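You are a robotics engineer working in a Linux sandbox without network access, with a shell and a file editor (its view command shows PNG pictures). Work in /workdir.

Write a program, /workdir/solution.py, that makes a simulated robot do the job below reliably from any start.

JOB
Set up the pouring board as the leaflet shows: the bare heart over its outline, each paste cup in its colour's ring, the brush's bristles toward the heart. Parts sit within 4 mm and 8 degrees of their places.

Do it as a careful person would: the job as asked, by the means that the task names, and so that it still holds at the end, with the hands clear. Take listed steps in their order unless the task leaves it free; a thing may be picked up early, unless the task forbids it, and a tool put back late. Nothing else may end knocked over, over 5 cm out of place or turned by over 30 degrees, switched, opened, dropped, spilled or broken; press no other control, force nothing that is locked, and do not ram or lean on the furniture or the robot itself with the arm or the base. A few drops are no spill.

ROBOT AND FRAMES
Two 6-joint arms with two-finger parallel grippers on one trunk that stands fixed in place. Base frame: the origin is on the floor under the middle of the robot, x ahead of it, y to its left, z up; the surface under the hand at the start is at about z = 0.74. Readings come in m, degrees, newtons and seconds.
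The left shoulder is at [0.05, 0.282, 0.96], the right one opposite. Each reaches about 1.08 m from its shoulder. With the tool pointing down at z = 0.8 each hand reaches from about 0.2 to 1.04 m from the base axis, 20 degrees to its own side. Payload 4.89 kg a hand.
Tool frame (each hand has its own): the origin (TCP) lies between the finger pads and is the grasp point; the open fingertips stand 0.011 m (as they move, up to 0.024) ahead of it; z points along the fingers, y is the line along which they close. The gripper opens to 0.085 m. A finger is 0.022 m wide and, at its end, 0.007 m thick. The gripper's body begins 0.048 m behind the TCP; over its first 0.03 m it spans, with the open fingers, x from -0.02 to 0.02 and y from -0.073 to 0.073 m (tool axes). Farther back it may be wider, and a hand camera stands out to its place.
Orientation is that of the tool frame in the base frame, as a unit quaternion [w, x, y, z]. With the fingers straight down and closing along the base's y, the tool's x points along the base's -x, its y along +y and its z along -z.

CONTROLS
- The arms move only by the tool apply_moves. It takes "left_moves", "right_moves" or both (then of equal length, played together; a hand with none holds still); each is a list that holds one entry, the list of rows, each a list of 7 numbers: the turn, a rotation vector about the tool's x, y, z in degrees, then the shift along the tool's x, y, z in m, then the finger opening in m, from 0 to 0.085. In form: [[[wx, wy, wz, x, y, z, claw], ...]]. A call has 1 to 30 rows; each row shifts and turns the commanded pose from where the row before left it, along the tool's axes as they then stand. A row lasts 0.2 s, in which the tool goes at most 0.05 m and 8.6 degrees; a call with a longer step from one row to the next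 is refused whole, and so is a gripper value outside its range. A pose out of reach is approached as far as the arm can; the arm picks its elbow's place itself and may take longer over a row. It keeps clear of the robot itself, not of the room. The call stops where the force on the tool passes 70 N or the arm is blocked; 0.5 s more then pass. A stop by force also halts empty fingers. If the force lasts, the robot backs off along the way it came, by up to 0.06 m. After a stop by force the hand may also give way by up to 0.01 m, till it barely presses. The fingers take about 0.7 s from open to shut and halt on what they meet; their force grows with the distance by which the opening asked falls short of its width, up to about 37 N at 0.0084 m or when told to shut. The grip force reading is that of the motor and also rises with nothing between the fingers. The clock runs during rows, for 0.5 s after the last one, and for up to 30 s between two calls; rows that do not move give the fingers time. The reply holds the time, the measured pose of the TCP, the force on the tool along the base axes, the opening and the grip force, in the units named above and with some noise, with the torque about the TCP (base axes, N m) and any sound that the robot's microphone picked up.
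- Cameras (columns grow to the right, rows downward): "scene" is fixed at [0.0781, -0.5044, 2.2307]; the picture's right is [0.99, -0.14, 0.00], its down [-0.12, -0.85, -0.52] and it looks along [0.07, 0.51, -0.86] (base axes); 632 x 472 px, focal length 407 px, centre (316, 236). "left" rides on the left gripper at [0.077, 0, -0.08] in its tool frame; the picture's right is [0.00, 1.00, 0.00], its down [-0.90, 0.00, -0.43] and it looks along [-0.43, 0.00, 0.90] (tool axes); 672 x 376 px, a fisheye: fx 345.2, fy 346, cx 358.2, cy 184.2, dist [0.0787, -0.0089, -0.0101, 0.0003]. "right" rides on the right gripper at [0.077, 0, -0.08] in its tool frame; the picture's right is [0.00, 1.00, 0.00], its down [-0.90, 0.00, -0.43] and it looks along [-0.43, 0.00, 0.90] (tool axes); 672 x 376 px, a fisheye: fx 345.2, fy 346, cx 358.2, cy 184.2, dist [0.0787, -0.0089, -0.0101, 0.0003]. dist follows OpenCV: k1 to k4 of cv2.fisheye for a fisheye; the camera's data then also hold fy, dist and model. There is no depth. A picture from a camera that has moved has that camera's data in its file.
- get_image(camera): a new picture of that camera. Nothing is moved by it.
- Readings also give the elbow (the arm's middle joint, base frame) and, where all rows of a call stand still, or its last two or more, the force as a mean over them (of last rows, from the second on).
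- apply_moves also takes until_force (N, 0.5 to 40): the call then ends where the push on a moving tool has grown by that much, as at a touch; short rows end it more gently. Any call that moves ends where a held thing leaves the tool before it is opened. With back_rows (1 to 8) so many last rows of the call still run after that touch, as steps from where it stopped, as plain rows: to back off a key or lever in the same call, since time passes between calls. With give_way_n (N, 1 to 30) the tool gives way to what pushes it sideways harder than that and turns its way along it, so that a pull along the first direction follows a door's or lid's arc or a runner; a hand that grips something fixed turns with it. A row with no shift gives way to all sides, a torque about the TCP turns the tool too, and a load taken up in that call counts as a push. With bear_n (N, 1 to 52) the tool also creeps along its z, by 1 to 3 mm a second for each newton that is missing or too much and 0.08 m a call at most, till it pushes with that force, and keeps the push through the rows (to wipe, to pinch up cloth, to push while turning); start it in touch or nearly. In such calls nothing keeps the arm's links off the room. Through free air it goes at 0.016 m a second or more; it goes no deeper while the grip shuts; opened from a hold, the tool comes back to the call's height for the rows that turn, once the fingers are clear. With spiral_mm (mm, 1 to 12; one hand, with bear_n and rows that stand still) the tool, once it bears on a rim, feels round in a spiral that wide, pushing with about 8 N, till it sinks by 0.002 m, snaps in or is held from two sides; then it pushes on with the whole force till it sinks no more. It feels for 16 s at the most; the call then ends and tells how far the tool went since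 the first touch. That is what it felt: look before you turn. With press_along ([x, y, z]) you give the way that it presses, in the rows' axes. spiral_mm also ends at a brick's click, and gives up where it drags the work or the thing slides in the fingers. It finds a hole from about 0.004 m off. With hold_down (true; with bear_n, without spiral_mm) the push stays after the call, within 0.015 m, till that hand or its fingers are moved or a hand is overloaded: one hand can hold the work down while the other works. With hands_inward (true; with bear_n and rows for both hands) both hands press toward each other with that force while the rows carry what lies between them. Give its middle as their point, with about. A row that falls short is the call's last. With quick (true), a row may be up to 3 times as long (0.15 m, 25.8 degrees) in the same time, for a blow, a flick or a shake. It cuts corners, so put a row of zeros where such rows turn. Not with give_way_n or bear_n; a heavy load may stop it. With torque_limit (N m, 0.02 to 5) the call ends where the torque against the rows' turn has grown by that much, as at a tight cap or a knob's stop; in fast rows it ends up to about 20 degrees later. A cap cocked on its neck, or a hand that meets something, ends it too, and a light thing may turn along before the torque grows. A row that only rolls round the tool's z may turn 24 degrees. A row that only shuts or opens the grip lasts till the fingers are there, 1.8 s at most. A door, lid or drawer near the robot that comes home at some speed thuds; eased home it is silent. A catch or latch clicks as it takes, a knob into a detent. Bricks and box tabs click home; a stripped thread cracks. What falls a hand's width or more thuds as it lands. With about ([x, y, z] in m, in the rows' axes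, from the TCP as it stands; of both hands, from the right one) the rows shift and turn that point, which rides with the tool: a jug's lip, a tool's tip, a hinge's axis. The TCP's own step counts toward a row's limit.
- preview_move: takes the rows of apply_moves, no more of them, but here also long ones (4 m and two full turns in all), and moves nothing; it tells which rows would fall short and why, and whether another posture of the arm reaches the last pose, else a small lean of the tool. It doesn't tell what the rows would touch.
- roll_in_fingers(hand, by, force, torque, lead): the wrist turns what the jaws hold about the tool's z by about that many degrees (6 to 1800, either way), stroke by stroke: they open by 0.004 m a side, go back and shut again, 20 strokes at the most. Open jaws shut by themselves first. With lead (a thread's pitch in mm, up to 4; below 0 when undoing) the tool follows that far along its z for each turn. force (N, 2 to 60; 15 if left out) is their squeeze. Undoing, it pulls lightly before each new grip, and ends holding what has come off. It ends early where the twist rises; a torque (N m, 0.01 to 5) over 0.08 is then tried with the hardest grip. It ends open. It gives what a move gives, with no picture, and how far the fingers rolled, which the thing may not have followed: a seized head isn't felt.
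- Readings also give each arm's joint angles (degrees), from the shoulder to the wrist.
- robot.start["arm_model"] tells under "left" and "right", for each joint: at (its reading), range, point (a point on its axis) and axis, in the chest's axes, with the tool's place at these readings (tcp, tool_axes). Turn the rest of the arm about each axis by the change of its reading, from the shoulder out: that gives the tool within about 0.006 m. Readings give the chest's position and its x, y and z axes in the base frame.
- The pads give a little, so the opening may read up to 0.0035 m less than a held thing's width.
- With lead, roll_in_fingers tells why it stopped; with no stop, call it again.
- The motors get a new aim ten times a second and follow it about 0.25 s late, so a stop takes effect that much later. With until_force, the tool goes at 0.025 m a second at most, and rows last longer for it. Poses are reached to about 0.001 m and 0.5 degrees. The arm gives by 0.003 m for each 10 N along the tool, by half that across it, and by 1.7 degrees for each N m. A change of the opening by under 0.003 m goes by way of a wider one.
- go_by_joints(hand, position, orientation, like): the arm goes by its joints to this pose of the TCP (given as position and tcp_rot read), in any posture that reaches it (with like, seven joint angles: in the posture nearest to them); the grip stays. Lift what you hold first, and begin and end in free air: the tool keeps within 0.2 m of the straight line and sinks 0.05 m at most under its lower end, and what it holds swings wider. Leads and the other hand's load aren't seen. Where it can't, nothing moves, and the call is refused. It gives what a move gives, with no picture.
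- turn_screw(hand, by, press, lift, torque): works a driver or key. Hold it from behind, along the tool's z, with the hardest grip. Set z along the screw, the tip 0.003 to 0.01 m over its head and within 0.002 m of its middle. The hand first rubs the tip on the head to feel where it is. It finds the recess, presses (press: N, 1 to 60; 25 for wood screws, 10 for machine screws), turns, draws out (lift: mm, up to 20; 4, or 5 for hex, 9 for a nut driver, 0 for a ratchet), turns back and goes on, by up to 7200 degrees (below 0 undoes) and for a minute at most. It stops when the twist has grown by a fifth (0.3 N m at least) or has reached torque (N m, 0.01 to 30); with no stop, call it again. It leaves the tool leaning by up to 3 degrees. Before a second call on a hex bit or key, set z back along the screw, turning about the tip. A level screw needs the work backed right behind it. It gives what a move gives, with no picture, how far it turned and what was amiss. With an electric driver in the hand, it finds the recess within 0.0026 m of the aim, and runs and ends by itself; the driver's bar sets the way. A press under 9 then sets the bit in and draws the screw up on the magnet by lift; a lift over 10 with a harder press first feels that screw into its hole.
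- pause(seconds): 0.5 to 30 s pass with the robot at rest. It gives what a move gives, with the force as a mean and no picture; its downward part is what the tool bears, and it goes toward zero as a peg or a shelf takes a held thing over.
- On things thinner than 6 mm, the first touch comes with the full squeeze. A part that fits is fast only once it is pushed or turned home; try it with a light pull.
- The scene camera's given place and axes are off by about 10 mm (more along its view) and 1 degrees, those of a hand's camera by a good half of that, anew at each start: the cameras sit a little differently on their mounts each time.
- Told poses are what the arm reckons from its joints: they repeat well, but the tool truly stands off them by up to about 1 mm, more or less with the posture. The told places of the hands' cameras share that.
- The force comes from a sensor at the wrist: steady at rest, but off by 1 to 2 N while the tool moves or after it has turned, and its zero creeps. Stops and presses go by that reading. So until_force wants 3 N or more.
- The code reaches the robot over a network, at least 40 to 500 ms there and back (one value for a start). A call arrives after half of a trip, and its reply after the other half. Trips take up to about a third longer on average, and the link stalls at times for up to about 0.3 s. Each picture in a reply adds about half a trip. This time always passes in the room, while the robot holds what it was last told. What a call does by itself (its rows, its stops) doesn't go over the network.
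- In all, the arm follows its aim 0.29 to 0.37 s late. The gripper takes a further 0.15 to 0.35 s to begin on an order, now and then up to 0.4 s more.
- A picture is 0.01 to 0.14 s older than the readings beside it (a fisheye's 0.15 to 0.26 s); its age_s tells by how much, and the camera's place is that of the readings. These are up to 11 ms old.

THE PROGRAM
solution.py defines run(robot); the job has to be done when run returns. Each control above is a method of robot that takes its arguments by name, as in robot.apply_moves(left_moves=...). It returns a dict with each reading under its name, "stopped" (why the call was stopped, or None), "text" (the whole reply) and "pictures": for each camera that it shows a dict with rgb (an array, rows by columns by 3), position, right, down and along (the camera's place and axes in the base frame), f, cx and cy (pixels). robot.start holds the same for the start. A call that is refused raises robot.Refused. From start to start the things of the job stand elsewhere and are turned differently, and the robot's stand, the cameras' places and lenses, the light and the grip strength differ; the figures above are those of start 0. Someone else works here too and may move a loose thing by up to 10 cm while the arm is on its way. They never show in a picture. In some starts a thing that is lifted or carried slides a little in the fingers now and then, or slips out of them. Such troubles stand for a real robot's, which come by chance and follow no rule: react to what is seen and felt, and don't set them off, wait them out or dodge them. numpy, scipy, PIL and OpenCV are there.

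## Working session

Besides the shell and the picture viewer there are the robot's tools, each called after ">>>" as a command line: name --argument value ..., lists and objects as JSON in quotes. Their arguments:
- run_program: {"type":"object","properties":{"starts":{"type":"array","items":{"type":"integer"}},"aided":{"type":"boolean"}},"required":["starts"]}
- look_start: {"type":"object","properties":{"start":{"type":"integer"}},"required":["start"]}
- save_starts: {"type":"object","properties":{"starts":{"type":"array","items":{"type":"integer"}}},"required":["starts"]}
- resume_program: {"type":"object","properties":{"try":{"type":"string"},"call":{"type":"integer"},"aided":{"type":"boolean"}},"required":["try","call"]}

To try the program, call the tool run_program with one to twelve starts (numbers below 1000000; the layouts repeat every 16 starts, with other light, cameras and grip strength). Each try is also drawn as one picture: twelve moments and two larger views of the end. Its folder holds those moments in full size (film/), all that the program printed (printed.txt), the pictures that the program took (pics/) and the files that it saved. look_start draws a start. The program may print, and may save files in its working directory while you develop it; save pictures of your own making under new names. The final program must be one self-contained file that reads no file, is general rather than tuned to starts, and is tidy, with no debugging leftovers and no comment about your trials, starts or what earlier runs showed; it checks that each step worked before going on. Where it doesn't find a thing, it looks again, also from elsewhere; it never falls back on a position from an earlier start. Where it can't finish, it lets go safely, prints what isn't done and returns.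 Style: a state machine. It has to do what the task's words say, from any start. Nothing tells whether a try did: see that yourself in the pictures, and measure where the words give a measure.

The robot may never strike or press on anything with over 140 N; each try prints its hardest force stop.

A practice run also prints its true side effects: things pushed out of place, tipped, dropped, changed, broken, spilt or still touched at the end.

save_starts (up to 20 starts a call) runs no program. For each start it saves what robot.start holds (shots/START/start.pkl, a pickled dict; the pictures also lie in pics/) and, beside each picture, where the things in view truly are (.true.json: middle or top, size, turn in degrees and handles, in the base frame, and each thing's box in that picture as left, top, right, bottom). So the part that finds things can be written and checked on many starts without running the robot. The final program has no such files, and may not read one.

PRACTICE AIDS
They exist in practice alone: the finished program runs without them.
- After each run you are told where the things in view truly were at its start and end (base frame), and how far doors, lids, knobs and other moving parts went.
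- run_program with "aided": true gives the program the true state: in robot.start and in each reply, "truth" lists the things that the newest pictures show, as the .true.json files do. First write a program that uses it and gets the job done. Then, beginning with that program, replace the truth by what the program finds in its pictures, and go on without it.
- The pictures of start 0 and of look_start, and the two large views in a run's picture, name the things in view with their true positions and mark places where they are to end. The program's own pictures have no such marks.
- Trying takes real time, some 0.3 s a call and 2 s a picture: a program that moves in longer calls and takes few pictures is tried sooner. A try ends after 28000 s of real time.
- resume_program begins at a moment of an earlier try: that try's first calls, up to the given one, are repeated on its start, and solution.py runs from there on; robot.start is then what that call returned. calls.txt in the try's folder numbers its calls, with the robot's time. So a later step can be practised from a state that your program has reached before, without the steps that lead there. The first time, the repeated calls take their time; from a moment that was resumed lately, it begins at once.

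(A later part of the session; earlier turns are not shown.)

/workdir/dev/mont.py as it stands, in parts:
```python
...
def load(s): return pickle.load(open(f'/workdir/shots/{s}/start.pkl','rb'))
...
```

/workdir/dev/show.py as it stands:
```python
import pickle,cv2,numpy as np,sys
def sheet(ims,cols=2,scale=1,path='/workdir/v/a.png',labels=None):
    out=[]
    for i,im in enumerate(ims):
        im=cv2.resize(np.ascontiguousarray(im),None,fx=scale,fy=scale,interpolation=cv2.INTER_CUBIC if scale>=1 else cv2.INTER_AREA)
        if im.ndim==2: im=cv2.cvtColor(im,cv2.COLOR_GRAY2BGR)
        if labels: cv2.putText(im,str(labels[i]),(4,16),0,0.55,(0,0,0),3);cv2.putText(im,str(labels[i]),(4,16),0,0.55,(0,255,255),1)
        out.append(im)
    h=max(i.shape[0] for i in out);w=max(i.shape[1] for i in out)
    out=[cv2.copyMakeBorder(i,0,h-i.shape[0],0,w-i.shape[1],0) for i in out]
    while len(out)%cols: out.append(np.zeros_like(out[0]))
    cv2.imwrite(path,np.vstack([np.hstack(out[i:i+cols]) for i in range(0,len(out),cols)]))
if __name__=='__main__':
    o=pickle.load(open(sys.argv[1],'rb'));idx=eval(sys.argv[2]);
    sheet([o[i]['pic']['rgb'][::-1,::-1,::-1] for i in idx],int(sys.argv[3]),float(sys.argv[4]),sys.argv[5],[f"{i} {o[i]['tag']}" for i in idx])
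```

View /workdir/v/a.png

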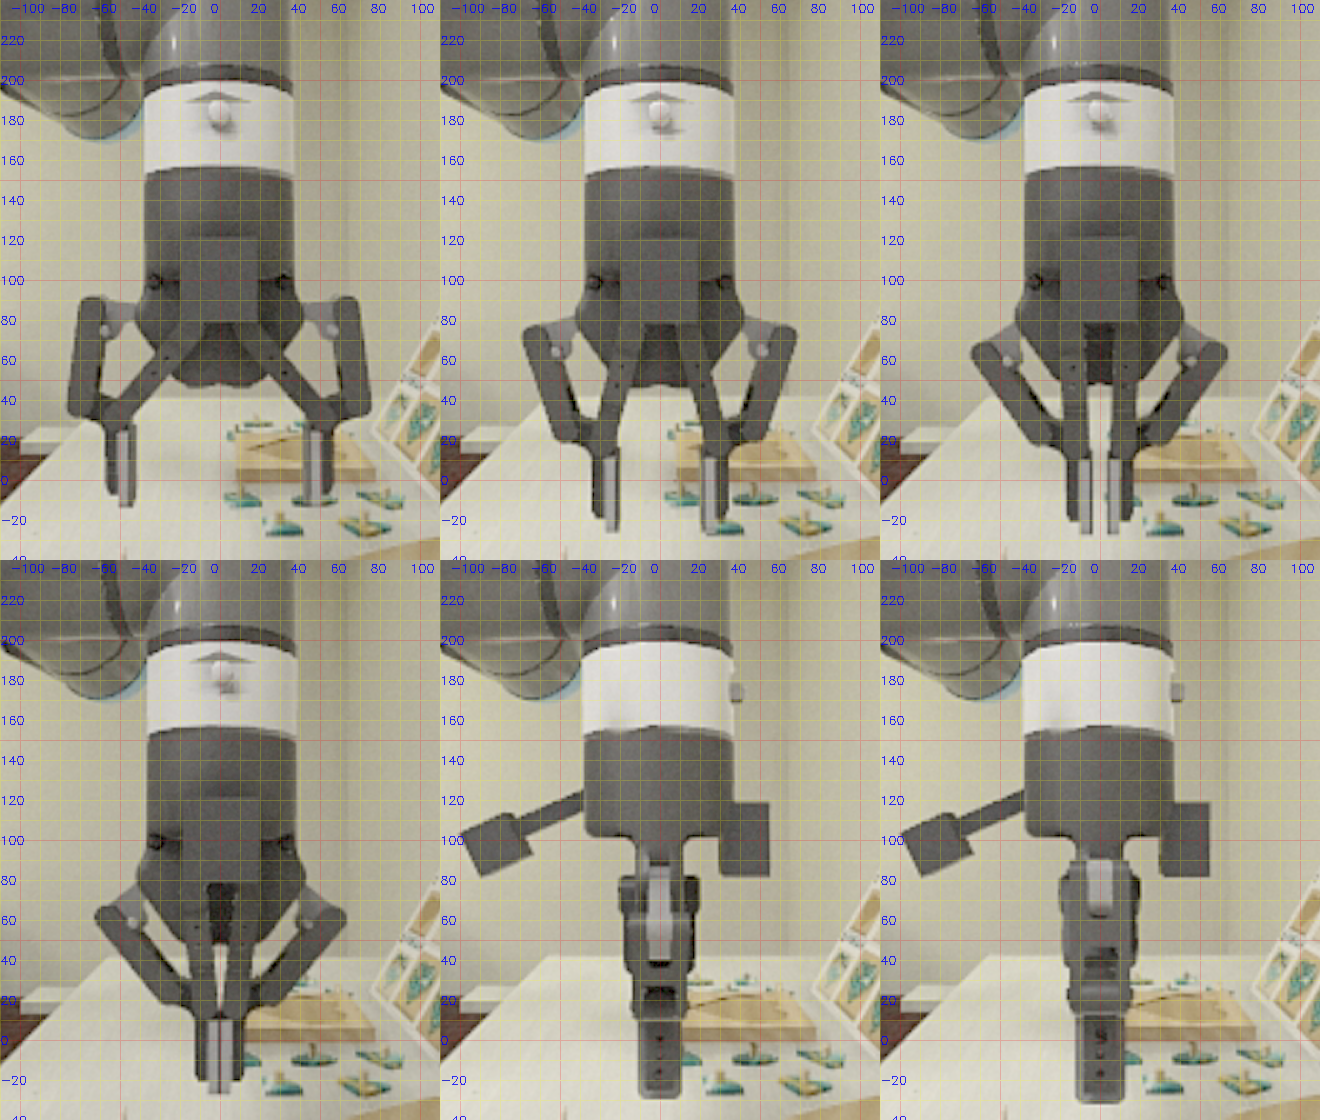

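View /workdir/v/b.png

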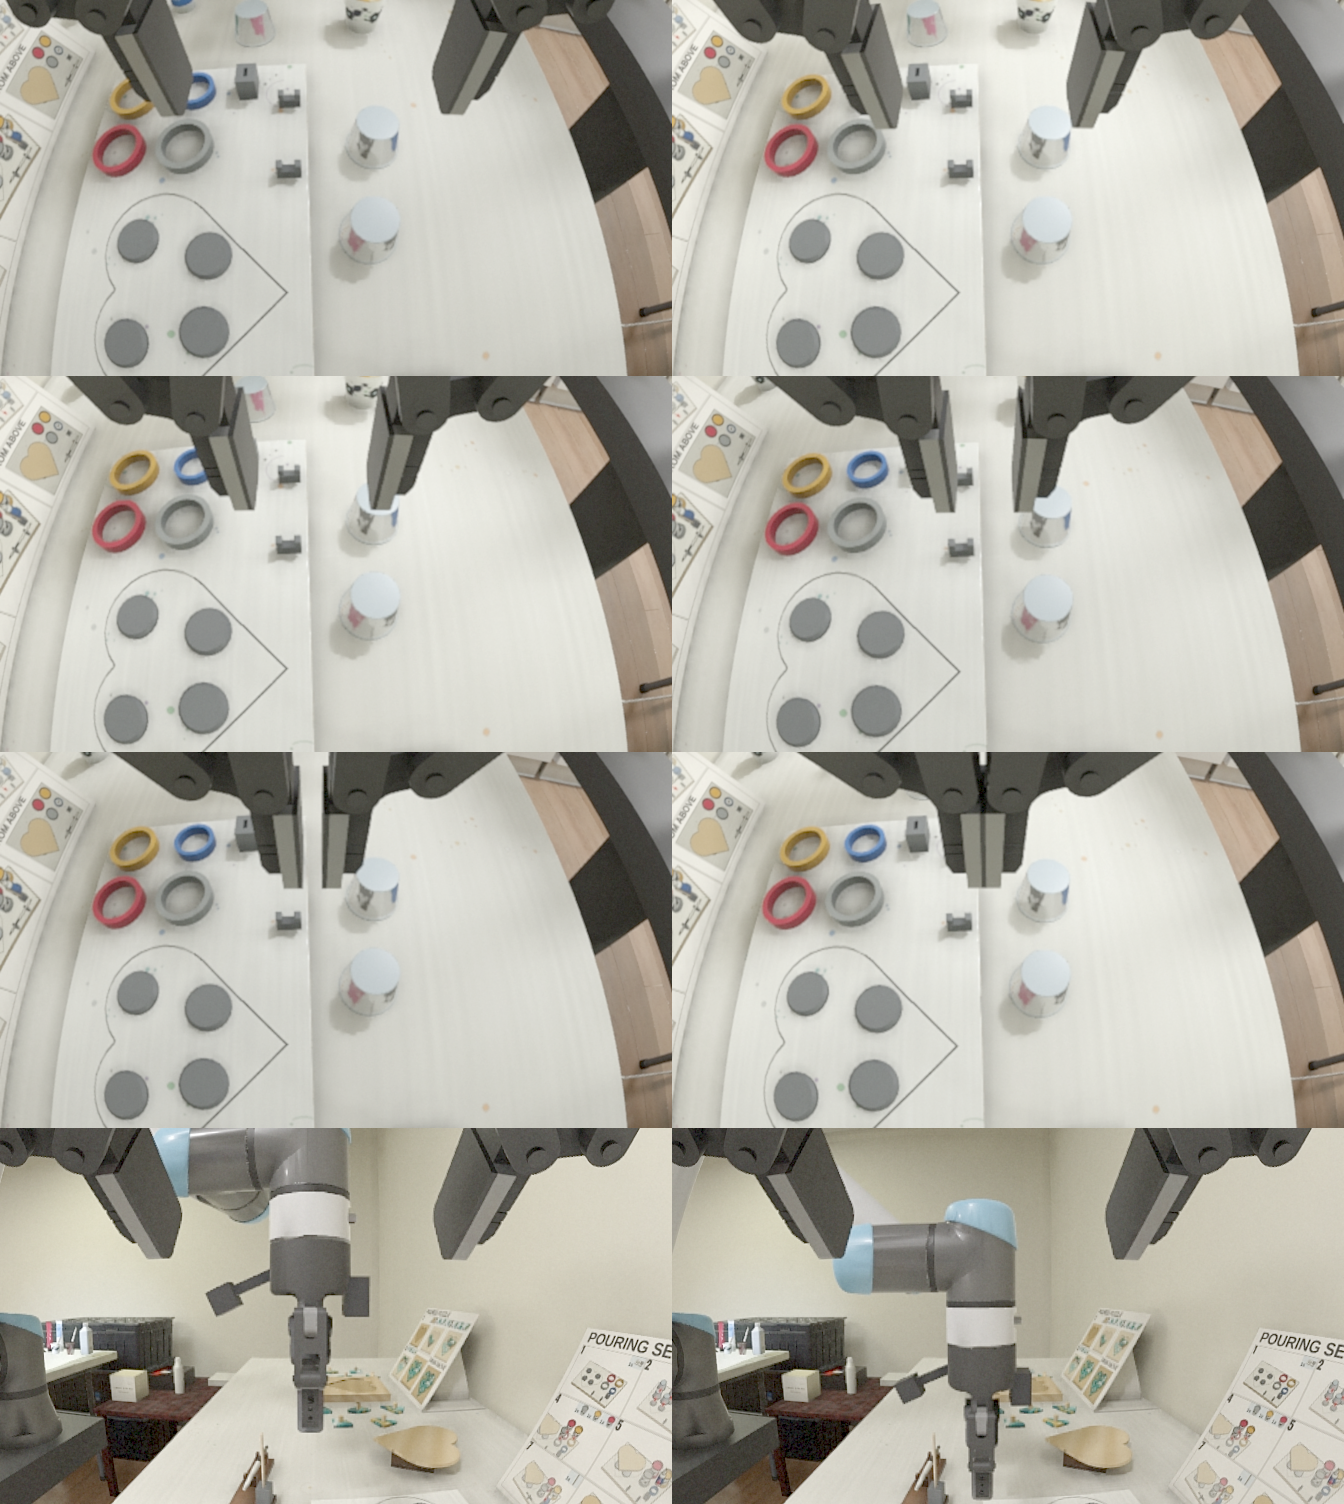

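```bash
cd /workdir/dev; python3 - <<'E'
import pickle
from show import sheet
ims=[];lab=[]
for s in range(4,16):
    d=pickle.load(open(f'../shots/{s}/start.pkl','rb'))
    for c in('left','right'): ims.append(d['pictures'][c]['rgb'][::-1,::-1,::-1]);lab.append(f'{s} {c}')
sheet(ims,4,0.6,labels=lab)
E
```

```text
(no output)
```

View /workdir/v/a.png

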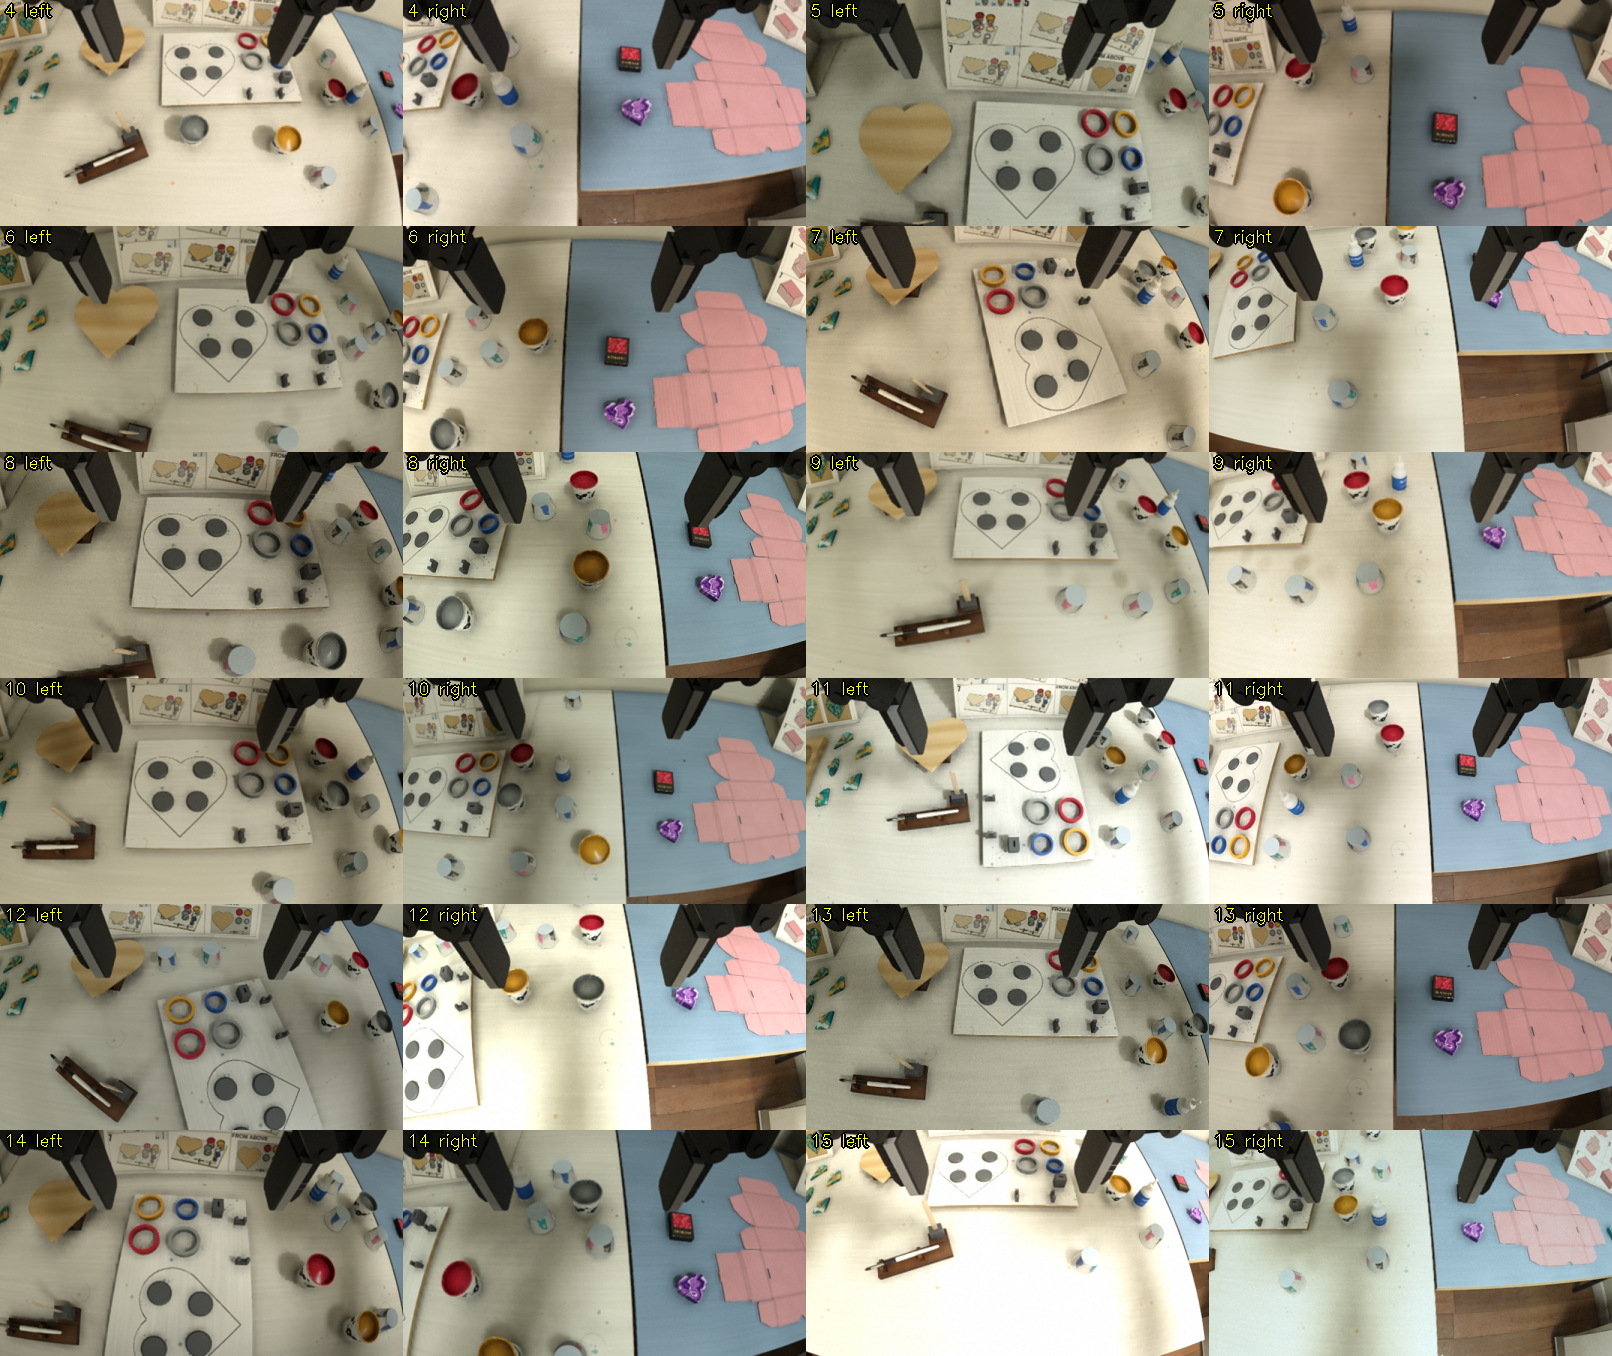

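```bash
cd /workdir; cat > src/00_head.py <<'E'
"""Set up the pouring board in the leaflet's order.

Four riser cups go over the discs, the heart onto the risers, the paste cups and the dropper into
their rings, the brush onto its rests and the stir stick into its slot.

Things are found in the hand cameras by their shapes and colours.  Each grasp and each path is
checked against the arm's reach and against what was seen on the table.  Lengths are in metres and
angles in radians unless a name says otherwise; a pose is a 4 x 4 matrix in the base frame.
"""
from dataclasses import dataclass, field
from enum import Enum, auto
from itertools import product

import cv2
import numpy as np
from scipy.optimize import least_squares
from scipy.spatial.transform import Rotation

DEG = np.pi / 180
UP = np.array([0.0, 0.0, 1.0])
TABLE_Z = 0.74
OPEN = 0.085


class Trouble(Exception):
    """A step did not go as meant; the state machine decides how to go on."""


E
cat > src/10_geometry.py <<'E'
# ---------------------------------------------------------------------------------------------
# Poses
# ---------------------------------------------------------------------------------------------

def shift(x=0.0, y=0.0, z=0.0):
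    pose = np.eye(4)
    pose[:3, 3] = x, y, z
    return pose


def turn(x=0.0, y=0.0, z=0.0):
    """The pose of a rotation vector."""
    pose = np.eye(4)
    pose[:3, :3] = Rotation.from_rotvec([x, y, z]).as_matrix()
    return pose


def level(x, y, z, yaw=0.0):
    return shift(x, y, z) @ turn(z=yaw)


def pointing(point, heading=0.0, lean=0.0):
    """A tool pose with the fingers down, swung forward by lean; heading 0 has the camera behind."""
    return level(*point, heading) @ turn(y=-lean) @ np.diag([-1.0, 1.0, -1.0, 1.0])


def raised(pose, height):
    return shift(z=height) @ pose


def inverse(pose):
    return np.linalg.inv(pose)


def transform(pose, points):
    return np.asarray(points) @ pose[:3, :3].T + pose[:3, 3]


def unit(vectors):
    return vectors / (np.linalg.norm(vectors, axis=-1, keepdims=True) + 1e-12)


def wrap(angle):
    return (angle + np.pi) % (2 * np.pi) - np.pi


def yaw_of(pose):
    return np.arctan2(pose[1, 0], pose[0, 0])


def apart(a, b):
    """The level distance between two poses."""
    return float(np.linalg.norm(a[:2, 3] - b[:2, 3]))


def rotvec(matrix):
    return Rotation.from_matrix(matrix[..., :3, :3]).as_rotvec()


def between(start, end, step=0.04, swing=7 * DEG, long_way=False):
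    """Poses on the straight line from start to end; the turn about the vertical is kept apart."""
    _, _, twist, scalar = Rotation.from_matrix(end[:3, :3] @ start[:3, :3].T).as_quat()
    yaw = wrap(2 * np.arctan2(twist, scalar))
    if long_way:
        yaw -= np.copysign(2 * np.pi, yaw)
    tilt = rotvec(start[:3, :3].T @ turn(z=-yaw)[:3, :3] @ end[:3, :3])
    travel = end[:3, 3] - start[:3, 3]
    count = int(max(np.linalg.norm(travel) / step, (abs(yaw) + np.linalg.norm(tilt)) / swing)) + 1
    part = np.arange(1, count + 1)[:, None] / count
    poses = np.tile(np.eye(4), (count, 1, 1))
    poses[:, :3, :3] = (Rotation.from_rotvec(part * yaw * UP).as_matrix() @ start[:3, :3]
                        @ Rotation.from_rotvec(part * tilt).as_matrix())
    poses[:, :3, 3] = start[:3, 3] + part * travel
    return poses


E
cat > src/20_arm.py <<'E'
# ---------------------------------------------------------------------------------------------
# The arm's reach and bulk
# ---------------------------------------------------------------------------------------------

SHOULDER = np.array([0.06, 0.42, 0.96])
UPPER_ARM, FOREARM, WRIST_ASIDE, WRIST_LINK, HAND_LENGTH = 0.425, 0.392, 0.134, 0.1, 0.242
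JOINT_RANGE = np.array([[-165, 165], [-90, 108], [12, 150], [-61, 268], [-165, 165],
                        [-170, 170]]) * DEG
WRIST_LOCK = 9 * DEG


def solve_arm(side, poses, wrist):
    """Joint angles for tool poses, whether each is within reach, and balls that cover the links.

    wrist is the sign of the fifth joint.  The right arm is the mirror image of the left one.
    """
    mirror = np.array([1.0, 1.0 if side == "left" else -1.0, 1.0])
    tool_x, tool_z, tcp = (poses[:, :3, k] * mirror for k in (0, 2, 3))
    centre = tcp - HAND_LENGTH * tool_z
    offset = centre - SHOULDER
    radius = np.maximum(np.hypot(offset[:, 0], offset[:, 1]), 1.5 * WRIST_ASIDE)
    q1 = -np.arctan2(offset[:, 1], offset[:, 0]) - np.arcsin(WRIST_ASIDE / radius)
    ahead = np.stack([np.cos(q1), -np.sin(q1), 0 * q1], 1)
    aside = np.cross(UP, ahead)
    q5 = wrist * np.arccos(np.clip(-(tool_z * aside).sum(1), -1, 1))
    pitch = np.arctan2(wrist * (tool_z * ahead).sum(1), -wrist * tool_z[:, 2])
    link = np.cos(pitch)[:, None] * ahead + np.sin(pitch)[:, None] * UP
    forearm_end = centre - WRIST_LINK * link + WRIST_ASIDE * aside
    out, up = ((forearm_end - SHOULDER) * ahead).sum(1), forearm_end[:, 2] - SHOULDER[2]
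    bend = (out ** 2 + up ** 2 - UPPER_ARM ** 2 - FOREARM ** 2) / (2 * UPPER_ARM * FOREARM)
    q3 = np.arccos(np.clip(bend, -1, 1))
    q2 = np.arctan2(out, up) - np.arctan2(FOREARM * np.sin(q3), UPPER_ARM + FOREARM * np.cos(q3))
    q4 = wrap(pitch + q2 + q3 - 100 * DEG) + 100 * DEG
    q6 = np.arctan2((tool_x * np.cross(tool_z, link)).sum(1), -(tool_x * link).sum(1))
    joints = np.stack([q1, q2, q3, q4, q5, q6], 1)
    reached = ((joints > JOINT_RANGE[:, 0]) & (joints < JOINT_RANGE[:, 1])).all(1)
    reached &= (abs(q5) > WRIST_LOCK) & (radius > 0.25)

    elbow = SHOULDER + UPPER_ARM * (np.sin(q2)[:, None] * ahead + np.cos(q2)[:, None] * UP)
    centres = [forearm_end + part * (elbow - forearm_end) for part in (0, 0.12, 0.25, 0.4, 0.6)]
    centres += [forearm_end + across * aside for across in (0.025, -0.045, -0.09)]
    centres += [centre - back * link for back in (0.125, 0.09, 0.045, 0)] + [centre - 0.025 * tool_z]
    balls = np.concatenate([np.stack(centres, 1) * mirror,
                            np.full((len(poses), len(centres), 1), 0.047)], 2)
    return joints, reached, balls


def fingertip(gap):
    """How far the fingertips stand ahead of the TCP at this opening."""
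    return float(np.interp(gap, [0, 0.02, 0.04, 0.06, 0.075, 0.085],
                           [0.0245, 0.0242, 0.0226, 0.0192, 0.0148, 0.011]))


def gripper_balls(gap):
    """Balls (x, y, z, radius) in the tool frame that cover the gripper and its camera."""
    half, tip = gap / 2, fingertip(gap)
    joint = np.array([half + 0.025, tip - 0.048])
    knuckle = np.array([0.0555 + 0.1 * gap, -0.061 - 0.28 * gap])
    finger = [(x, half + 0.004, tip - 0.0035, 0.004) for x in (-0.008, 0, 0.008)]
    for x in (-1, 1):
        finger += [(x * 0.0055, half + 0.0065, tip - back, 0.0068) for back in (0.012, 0.022, 0.032)]
        finger += [(x * 0.009, half + 0.01, tip - 0.043, 0.008)]
        finger += [(x * 0.007, *(joint + part * (knuckle - joint)), 0.008)
                   for part in (0, 0.33, 0.67, 1)]
    finger += [(0, 0.017, -0.064, 0.017), (0, 0.024, -0.085, 0.021)]
    body = [(0, 0, -back, 0.041) for back in (0.125, 0.15, 0.175, 0.2)]
    body += [(0.083, 0, -0.098, 0.022), (0.052, 0, -0.112, 0.012), (-0.04, 0, -0.1, 0.027)]
    return np.vstack([finger, np.array(finger) * [1, -1, 1, 1], body])


# ---------------------------------------------------------------------------------------------
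# Solids to keep clear of
# ---------------------------------------------------------------------------------------------

class Convex:
    """The space behind some planes, each given by a point and its outward normal."""

    def __init__(self, pose, planes, centre=(0, 0, 0), extent=np.inf):
        points, normals = (np.array(column, float) for column in zip(*planes))
        self.normals = unit(normals) @ pose[:3, :3].T
        self.offsets = (transform(pose, points) * self.normals).sum(1)
        self.centre, self.extent = transform(pose, centre), extent

    def distance(self, points):
        return (points @ self.normals.T - self.offsets).max(-1)


class Cone:
    """An upright cut cone between two heights of a pose."""

    def __init__(self, pose, x, y, heights, radii):
        self.centre = transform(pose, (x, y, np.mean(heights)))
        self.half = (heights[1] - heights[0]) / 2
        self.radii = radii
        self.extent = np.hypot(self.half, max(radii))

    def distance(self, points):
        offset = points - self.centre
        radius = np.interp(offset[..., 2], (-self.half, self.half), self.radii)
        beside = np.hypot(offset[..., 0], offset[..., 1]) - radius
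        beyond = abs(offset[..., 2]) - self.half
        return (np.hypot(np.maximum(beside, 0), np.maximum(beyond, 0))
                + np.minimum(np.maximum(beside, beyond), 0))


def box(pose, low, high):
    planes = [(high, axis) for axis in np.eye(3)] + [(low, -axis) for axis in np.eye(3)]
    return Convex(pose, planes, np.add(low, high) / 2, np.linalg.norm(np.subtract(high, low)) / 2)


def clearance(balls, solids, limit=0.04):
    """For each set of balls (sets x balls x 4) the least gap to the solids, up to a limit."""
    points, radii = balls[..., :3].reshape(-1, 3), balls[..., 3].ravel()
    gaps = np.full(len(points), limit)
    for solid in solids:
        reach = solid.extent + radii + limit
        near = np.flatnonzero(((points - solid.centre) ** 2).sum(1) < reach ** 2)
        gaps[near] = np.minimum(gaps[near], solid.distance(points[near]) - radii[near])
    return gaps.reshape(balls.shape[:2]).min(1)


def placed_balls(poses, balls):
    """Balls given in a frame, at each pose of that frame."""
    centres = balls[:, :3] @ poses[:, :3, :3].transpose(0, 2, 1) + poses[:, None, :3, 3]
    return np.concatenate([centres, np.broadcast_to(balls[:, 3:], (len(poses), len(balls), 1))], 2)


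E
cat > dev/collect.py <<'E'
import pickle
OUT=[]
class H:
    def __init__(s,robot,n):
        s.r=robot;s.n=n;s.last=robot.start;s.gap=0.085
    def pose(s):
        T=np.eye(4);q=s.last[s.n+'_tcp_rot'];T[:3,:3]=Rotation.from_quat([*q[1:],q[0]]).as_matrix();T[:3,3]=s.last[s.n+'_position'];return T
    def go(s,T,still=1,step=0.045,**k):
        cur=s.pose();path=between(cur,T,step)
        j,ok,_=solve_arm(s.n,path,1)
        if not ok.all() or abs(np.diff(j,axis=0)).max(initial=0)>1: print('skip');return False
        rows=[]
        for P in path:
            D=inverse(cur)@P;cur=P;rows.append([*map(float,rotvec(D)/DEG),*map(float,D[:3,3]),s.gap])
        rows+=[[0.]*6+[s.gap]]*still
        for i in range(0,len(rows),30): s.last=s.r.apply_moves(**{s.n+'_moves':[rows[i:i+30]]},**k)
        E=inverse(T)@s.pose();jj=np.delete(s.last[s.n+'_joint angles'],2)
        print(s.n,len(rows),(E[:3,3]*1000).round(1),(rotvec(E)/DEG).round(2),s.last['stopped'],(jj-j[-1]/DEG).round(1))
        return True
    def shot(s,tag=''):
        r=s.r.get_image(camera=s.n);OUT.append(dict(tag=tag,side=s.n,read={k:v for k,v in s.last.items() if k!='pictures'},pic=r['pictures'][s.n],truth=r.get('truth')))
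    def viewpose(s,target,dist,yaw,pitch):
        T=pointing((0,0,0),yaw*DEG,(pitch-25.5)*DEG);R=T[:3,:3]
        T[:3,3]=np.array(target)-R@np.array([-0.43,0,0.903])*dist-R@np.array([0.077,0,-0.08]);return T
def run(robot):
    L=H(robot,'left');R=H(robot,'right')
    for h,v in ((R,[(0.42,-0.22,-8),(0.78,-0.22,-8),(0.42,-0.5,0)]),(L,[(0.42,0.15,-8),(0.76,0.15,-8),(0.76,0.48,-8),(0.42,0.48,-8)])):
        for x,y,l in v:
            h.go(pointing((x,y,1.08),0,l*DEG))
            if l: h.shot('survey')
    tr={}
    for o in OUT:
        for t in o['truth']:
            if 'size' in t: tr[(t['name'],tuple(t['centre']))]=t
    things=list(tr.values());b=[t for t in things if t['name']=='pouring board'][0];bc=np.r_[b['centre'][:2],0.754]
    for h,az,park in ((L,0,(0.42,0.55,1.08)),(R,25,(0.42,-0.5,1.08))):
        for yaw,pitch,d in ((0,35,0.3),(-60,15,0.3),(60,15,0.3),(120,25,0.3),(-120,25,0.3)):
            if h.go(h.viewpose(bc,d,yaw+az,pitch)): h.shot('board')
        for t in things:
            c=np.array(t['centre']);n=t['name']
            if not any(k in n for k in('cup','dropper','plywood','dabbing')) or (c[1]>0.05)!=(h is L): continue
            az=np.arctan2(c[1]-(0.3 if h is L else -0.3),c[0]-0.06)/DEG
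            for pitch in (20,35,50,60):
                T=h.viewpose(c,0.2 if 'cup' in n else 0.24,az,pitch)
                if solve_arm(h.n,T[None],1)[1][0]:
                    up=h.pose();up[2,3]=max(up[2,3],0.93);h.go(up,0);up=T.copy();up[2,3]=max(up[2,3],0.93);h.go(up,0)
                    if h.go(T): h.shot(n)
                    break
        up=h.pose();up[2,3]=0.97;h.go(up,0);h.go(pointing(park))
    pickle.dump(dict(views=OUT,things=things),open('shots.pkl','wb'))
E
cat src/00_head.py src/10_geometry.py src/20_arm.py dev/collect.py > solution.py
```

```text
(no output)
```

>>> run_program --starts '[15,12]' --aided true

```text
start 15: the program ran to its end; ended at 105 s after 65 calls; force stops 0; side effects: none; picture: runs/006_start15/film.png
truly, at the start (base frame, m): pouring board middle [0.849, 0.114, 0.761], turned -91.0 degrees; small riser cup middle [0.6, -0.044, 0.76], turned -11.0 degrees; small riser cup middle [0.912, -0.231, 0.76], turned -43.0 degrees; small riser cup middle [0.655, -0.23, 0.76], turned 166.0 degrees; small riser cup middle [0.958, -0.145, 0.76], turned 113.0 degrees; bare plywood heart middle [0.879, 0.418, 0.775], turned -81.0 degrees; red paste cup middle [1.083, -0.196, 0.768], turned 119.0 degrees; gold paste cup middle [0.768, -0.156, 0.768], turned 154.0 degrees; silver paste cup middle [0.856, -0.139, 0.768], turned 108.0 degrees; alcohol dropper middle [0.753, -0.231, 0.789], turned -66.0 degrees; dabbing brush middle [0.606, 0.316, 0.768], turned -72.0 degrees; upright stir stick middle [0.663, 0.246, 0.809], turned -72.0 degrees; brush holder middle [0.624, 0.301, 0.76], turned -72.0 degrees; purple heart paperweight middle [0.723, -0.455, 0.748], turned -80.0 degrees
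truly, at the end (base frame, m): pouring board middle [0.849, 0.114, 0.761], turned -91.0 degrees; small riser cup middle [0.6, -0.044, 0.76], turned -11.0 degrees; small riser cup middle [0.912, -0.231, 0.76], turned -43.0 degrees; small riser cup middle [0.655, -0.23, 0.76], turned 166.0 degrees; small riser cup middle [0.958, -0.145, 0.76], turned 113.0 degrees; bare plywood heart middle [0.879, 0.418, 0.775], turned -81.0 degrees; red paste cup middle [1.083, -0.196, 0.768], turned 119.0 degrees; gold paste cup middle [0.768, -0.156, 0.768], turned 154.0 degrees; silver paste cup middle [0.856, -0.139, 0.768], turned 108.0 degrees; alcohol dropper middle [0.753, -0.231, 0.789], turned -66.0 degrees; dabbing brush middle [0.606, 0.316, 0.768], turned -72.0 degrees; upright stir stick middle [0.663, 0.246, 0.809], turned -72.0 degrees; pink mailer left front ear middle [0.666, -0.623, 0.741], turned to -0.0 degrees (shut 90.0, open 0.0)
truly, parts that move: pink mailer left front ear turns from 90 (shut) to 0 (open) degrees: -0 at the start, -0 to -0 on the way, -0 at the end; pink mailer left inner wall turns from 90 (shut) to 0 (open) degrees: -0 at the start, -0 to -0 on the way, -0 at the end; pink mailer left wall top turns from 90 (shut) to 0 (open) degrees: -0 at the start, -0 to -0 on the way, -0 at the end; pink mailer left outer wall turns from 90 (shut) to 0 (open) degrees: -0 at the start, -0 to -0 on the way, -0 at the end
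0.3 -0.5 -0.1] [-0.17  0.12 -0.08] None [ 0.1  0.1 -0.3 -0.2  0.2  0.2]
left 1 [ 0.   0.  -0.4] [ 0.01 -0.11  0.  ] None [-0.  -0.1  0.1  0.2  0.  -0. ]
left 7 [0.1 0.7 0.8] [-0.08 -0.23  0.07] None [ 0.  -0.1  0.3  0.5  0.2 -0.1]
left 2 [ 0.3 -0.5  0.3] [-0.09 -0.11  0.18] None [ 0.  -0.   0.   0.2  0.1 -0. ]
left 2 [-0.1  0.2 -0.5] [ 0.01 -0.11 -0.11] None [-0.1 -0.1 -0.1 -0.  -0.   0. ]
left 8 [0.1 0.  0.7] [0.34 0.34 0.  ] None [ 0.   0.3 -0.2 -0.3 -0.1  0. ]
right 17 [ 1.3 -0.4  2.3] [ 0.16  0.26 -0.16] None [ 0.   0.   0.1 -0.   0.2 -0. ]
skip
skip
skip
skip
right 1 [-0.1 -0.3 -0.2] [-0.11 -0.02  0.01] None [ 0.  -0.   0.1  0.1 -0.   0.1]
right 5 [-0.   0.7  0.3] [-0.09 -0.46  0.27] None [ 0.  -0.2  0.4  0.7 -0.   0.4]
right 3 [ 0.8 -0.3  0.4] [-0.1   0.23 -0.21] None [-0.1  0.  -0.  -0.2 -0.  -0.2]
right 2 [-0.6 -0.1 -0.8] [0.28 0.3  0.01] None [ 0.2  0.2 -0.4 -0.5  0.4  0.1]
skip
right 10 [ 0.3 -0.4  0.1] [-0.23  0.11  0.03] None [-0.1 -0.1  0.  -0.2 -0.2 -0.1]
skip
right 6 [0.6 0.3 1. ] [ 0.15 -0.32  0.06] None [ 0.1 -0.1  0.4  0.5  0.2  0.1]
right 3 [0.1 0.3 0.3] [ 0.15 -0.09 -0.06] None [0.1 0.  0.1 0.2 0.2 0. ]
right 2 [-0.3  0.2  0.1] [ 0.01 -0.11  0.  ] None [ 0.  -0.1  0.   0.2  0.   0. ]
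right 7 [ 0.2  0.2 -0. ] [-0.16  0.39 -0.21] None [-0.1  0.3 -0.8 -0.9 -0.2 -0.3]
right 3 [-0.3 -0.7  1.4] [-0.19 -0.19  0.25] None [-0.1 -0.   0.3  0.4 -0.1  0.2]
right 2 [-0.3  0.3  0.2] [0. 0. 0.] None [ 0.   0.1 -0.1 -0.1 -0.   0.1]
right 3 [-0.5 -0.6 -1.4] [-0.05  0.21 -0.05] None [-0.1  0.2 -0.8 -0.8 -0.1 -0.1]
right 3 [0.3 0.2 0.8] [ 0.39 -0.21 -0.26] None [ 0.1  0.   0.3  0.4  0.4 -0.1]
right 2 [-0.1 -0.   0.4] [-0.01  0.11  0.  ] None [ 0.   0.2 -0.4 -0.3 -0.1  0. ]
right 6 [ 0.1  0.8 -0.8] [-0.18 -0.22 -0.12] None [ 0.  -0.1  0.1  0.2 -0.1 -0.1]
right 3 [-0.3 -0.4  0.3] [-0.24  0.12  0.34] None [-0.1  0.1 -0.1 -0.2 -0.2  0.3]
right 2 [-0.  -0.1  0.7] [-0. -0.  0.] None [0.  0.  0.2 0.2 0.  0.1]
right 2 [ 0.9  0.7 -0.1] [ 0.35  0.18 -0.04] None [ 0.2  0.1 -0.3 -0.4  0.3 -0. ]
right 3 [-0.2  0.2 -0.2] [-0.2   0.01 -0.18] None [-0.   0.1 -0.3 -0.2 -0.2 -0.2]
right 2 [-0.8  0.1  0.5] [ 0. -0. -0.] None [-0.   0.  -0.1  0.1 -0.   0. ]
right 4 [ 0.   0.1 -0.7] [ 0.1  -0.33 -0.16] None [ 0.1 -0.2  0.2  0.4  0.1 -0. ]
right 2 [ 0.1 -0.1  0.6] [0.15 0.36 0.3 ] None [ 0.1  0.2 -0.4 -0.4  0.2  0.4]
right 1 [ 0.6 -0.2 -0.1] [ 0.01 -0.11  0.  ] None [ 0.  -0.2  0.2  0.2  0.   0. ]
right 11 [0.2 0.5 0.9] [-0.11  0.11 -0.11] None [ 0.   0.1  0.1  0.  -0.1 -0.1]

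start 12: the program ran to its end; ended at 116 s after 69 calls; force stops 0; side effects: none; picture: runs/006_start12/film.png
truly, at the start (base frame, m): pouring board middle [0.648, 0.15, 0.761], turned 15.0 degrees; small riser cup middle [0.926, 0.015, 0.76], turned -19.0 degrees; small riser cup middle [0.896, -0.099, 0.76], turned -154.0 degrees; small riser cup middle [0.89, 0.292, 0.76], turned 101.0 degrees; small riser cup middle [0.903, 0.193, 0.76], turned -64.0 degrees; bare plywood heart middle [0.853, 0.431, 0.775], turned -92.0 degrees; red paste cup middle [0.895, -0.206, 0.768], turned 108.0 degrees; gold paste cup middle [0.737, -0.06, 0.768], turned -179.0 degrees; silver paste cup middle [0.719, -0.199, 0.768], turned -55.0 degrees; alcohol dropper middle [1.051, -0.173, 0.789], turned -22.0 degrees; dabbing brush middle [0.614, 0.437, 0.768], turned -121.0 degrees; upright stir stick middle [0.598, 0.349, 0.809], turned -121.0 degrees; brush holder middle [0.614, 0.414, 0.76], turned -121.0 degrees; purple heart paperweight middle [0.723, -0.405, 0.748], turned -80.0 degrees; board rest middle [0.859, 0.43, 0.756], turned -100.0 degrees; pendant box middle [0.845, -0.405, 0.748], turned -97.0 degrees
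truly, at the end (base frame, m): pouring board middle [0.648, 0.15, 0.761], turned 15.0 degrees; small riser cup middle [0.926, 0.015, 0.76], turned -19.0 degrees; small riser cup middle [0.896, -0.099, 0.76], turned -154.0 degrees; small riser cup middle [0.89, 0.292, 0.76], turned 101.0 degrees; small riser cup middle [0.903, 0.193, 0.76], turned -64.0 degrees; bare plywood heart middle [0.853, 0.431, 0.775], turned -92.0 degrees; red paste cup middle [0.895, -0.206, 0.768], turned 108.0 degrees; gold paste cup middle [0.737, -0.06, 0.768], turned -179.0 degrees; alcohol dropper middle [1.051, -0.173, 0.789], turned -22.0 degrees; dabbing brush middle [0.614, 0.437, 0.768], turned -121.0 degrees; upright stir stick middle [0.598, 0.349, 0.809], turned -121.0 degrees; brush holder middle [0.614, 0.414, 0.76], turned -121.0 degrees; pink mailer left front ear middle [0.666, -0.573, 0.741], turned to -0.0 degrees (shut 90.0, open 0.0)
truly, parts that move: pink mailer left front ear turns from 90 (shut) to 0 (open) degrees: -0 at the start, -0 to -0 on the way, -0 at the end; pink mailer left inner wall turns from 90 (shut) to 0 (open) degrees: -0 at the start, -0 to -0 on the way, -0 at the end; pink mailer left lid wing turns from 90 (shut) to 0 (open) degrees: 0 at the start, 0 to 0 on the way, 0 at the end; pink mailer left wall top turns from 90 (shut) to 0 (open) degrees: -0 at the start, -0 to -0 on the way, -0 at the end; pink mailer left outer wall turns from 90 (shut) to 0 (open) degrees: -0 at the start, -0 to -0 on the way, -0 at the end
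-0.23 -0.11] None [-0.1 -0.4  0.9  0.7  0.  -0. ]
skip
left 4 [ 0.1 -0.4 -0.6] [-0.12  0.02  0.22] None [ 0.   0.  -0.1 -0.   0.1 -0. ]
skip
left 6 [0.2 0.7 0.5] [ 0.35  0.05 -0.03] None [-0.1 -0.   0.  -0.1 -0.3 -0.2]
left 2 [ 0.2 -0.7  0.2] [-0.35  0.11  0.06] None [ 0.1  0.  -0.1 -0.1  0.3  0. ]
left 1 [ 0.3  0.3 -0.5] [ 0.01 -0.11  0.  ] None [-0.  -0.1  0.1  0.1 -0.  -0.1]
left 6 [-0.1  0.2  1. ] [ 0.18 -0.29 -0.12] None [-0.1 -0.1  0.3  0.5 -0.2  0. ]
left 2 [-0.4  0.  -0. ] [0.11 0.06 0.44] None [ 0.   0.  -0.1 -0.2 -0.1 -0.4]
left 2 [ 0.7 -0.1 -0.2] [ 0.01 -0.11  0.  ] None [ 0.1 -0.1  0.1  0.1  0.   0.1]
left 7 [-0.6 -1.5 -0.9] [ 0.    0.23 -0.46] None [ 0.3  0.1 -0.3 -0.3  0.1  0.8]
right 16 [-1.7 -1.8  1.6] [0.18 0.25 0.18] None [-0.1  0.3 -0.3 -0.3  0.1  0. ]
right 13 [ 0.1  0.2 -0.3] [-0.13 -0.23 -0.07] None [ 0.  -0.   0.1  0.2  0.2 -0. ]
right 19 [ 0.4  0.  -0.5] [-0.3  -0.17  0.26] None [-0.2  0.  -0.1 -0.3 -0.4  0. ]
right 12 [0.6 0.2 0.3] [ 0.1   0.19 -0.45] None [ 0.1 -0.2  0.4  0.4  0.1 -0.4]
skip
right 1 [-0.2 -0.3 -0.2] [0.03 0.11 0.  ] None [ 0.1  0.  -0.  -0.   0.1  0.1]
skip
right 21 [ 1.2 -0.4  0.8] [-0.01  0.41  0.23] None [-0.   0.2 -0.4 -0.6  0.   0.3]
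skip
right 4 [-0.1 -0.6  0.5] [-0.09 -0.56 -0.08] None [-0.1 -0.3  0.8  1.  -0.2 -0.2]
right 3 [-0.1  0.6 -0.5] [-0.17  0.13 -0.17] None [-0.   0.  -0.2 -0.2 -0.1 -0.1]
right 2 [ 0.5  0.1 -0.1] [0.12 0.01 0.1 ] None [ 0.  -0.1  0.1  0.   0.1  0.1]
right 4 [-0.5  0.9 -0.3] [0.02 0.24 0.11] None [ 0.   0.7 -1.7 -1.2  0.   0.2]
right 3 [ 0.7 -0.7  0.2] [ 0.04 -0.1   0.11] None [-0.1 -0.3  0.6  0.4  0.1  0.1]
right 2 [-0.2  0.4 -0. ] [ 0.01 -0.11  0.  ] None [ 0.1  0.1 -0.1 -0.   0.1 -0. ]
right 5 [ 0.4  0.1 -0.7] [-0.13  0.06 -0.2 ] None [ 0.  -0.  -0.1 -0.3 -0.  -0.3]
right 3 [ 0.1 -0.2  0.6] [-0.02  0.08 -0.2 ] None [ 0.   0.1 -0.1 -0.2 -0.  -0.2]
right 2 [ 0.   0.  -0.2] [ 0.02 -0.11  0.  ] None [ 0.  -0.1  0.   0.  -0.   0. ]
right 4 [ 1.1 -0.2 -1. ] [0.15 0.03 0.11] None [ 0.  -0.2  0.1  0.   0.2  0.2]
right 3 [-0.2  0.7  0.9] [0.03 0.14 0.1 ] None [ 0.   0.2 -0.1 -0.1  0.1  0.1]
right 2 [ 0.3 -0.1 -0.1] [-0.11 -0.01 -0.01] None [-0.  -0.1  0.2  0.1 -0.1 -0.1]
right 6 [-0.5 -0.8 -0.5] [0.31 0.09 0.08] None [ 0.   0.1 -0.3 -0.3  0.3  0.1]
right 2 [-0.2  0.1  0.5] [-0.32 -0.05 -0.14] None [-0.1  0.1 -0.   0.  -0.4 -0.2]
right 2 [ 0.  -0.3  0.4] [-0.01  0.11  0.  ] None [ 0.   0.  -0.1 -0.  -0.   0.1]
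right 16 [1.8 2.8 0.8] [-0.23 -0.46  0.  ] None [-0.1 -0.6  0.6  0.3 -0.4 -0.1]
```

```bash
cd /workdir; python3 - <<'E'
s=open('dev/collect.py').read()
s=s.replace("print('skip');","").replace("        print(s.n,len(rows)","        0 and print(s.n,len(rows)")
s=s.replace("""        for yaw,pitch,d in ((0,35,0.3),(-60,15,0.3),(60,15,0.3),(120,25,0.3),(-120,25,0.3)):
            if h.go(h.viewpose(bc,d,yaw+az,pitch)): h.shot('board')
""","""        az=np.arctan2(bc[1]-(0.3 if h is L else -0.3),bc[0]-0.06)/DEG
        for yaw in (0,-50,50,110,-110):
            for pitch,back in ((15,0),(30,0),(30,0.06),(45,0),(45,0.06),(30,0.12),(45,0.12)):
                T=h.viewpose(bc-back*np.array([np.cos(az*DEG),np.sin(az*DEG),0]),0.29,yaw+az,pitch)
                if solve_arm(h.n,T[None],1)[1][0]:
                    if h.go(T): h.shot('board')
                    break
""")
open('dev/collect.py','w').write(s)
E
cat src/00_head.py src/10_geometry.py src/20_arm.py dev/collect.py > solution.py
```

```text
(no output)
```

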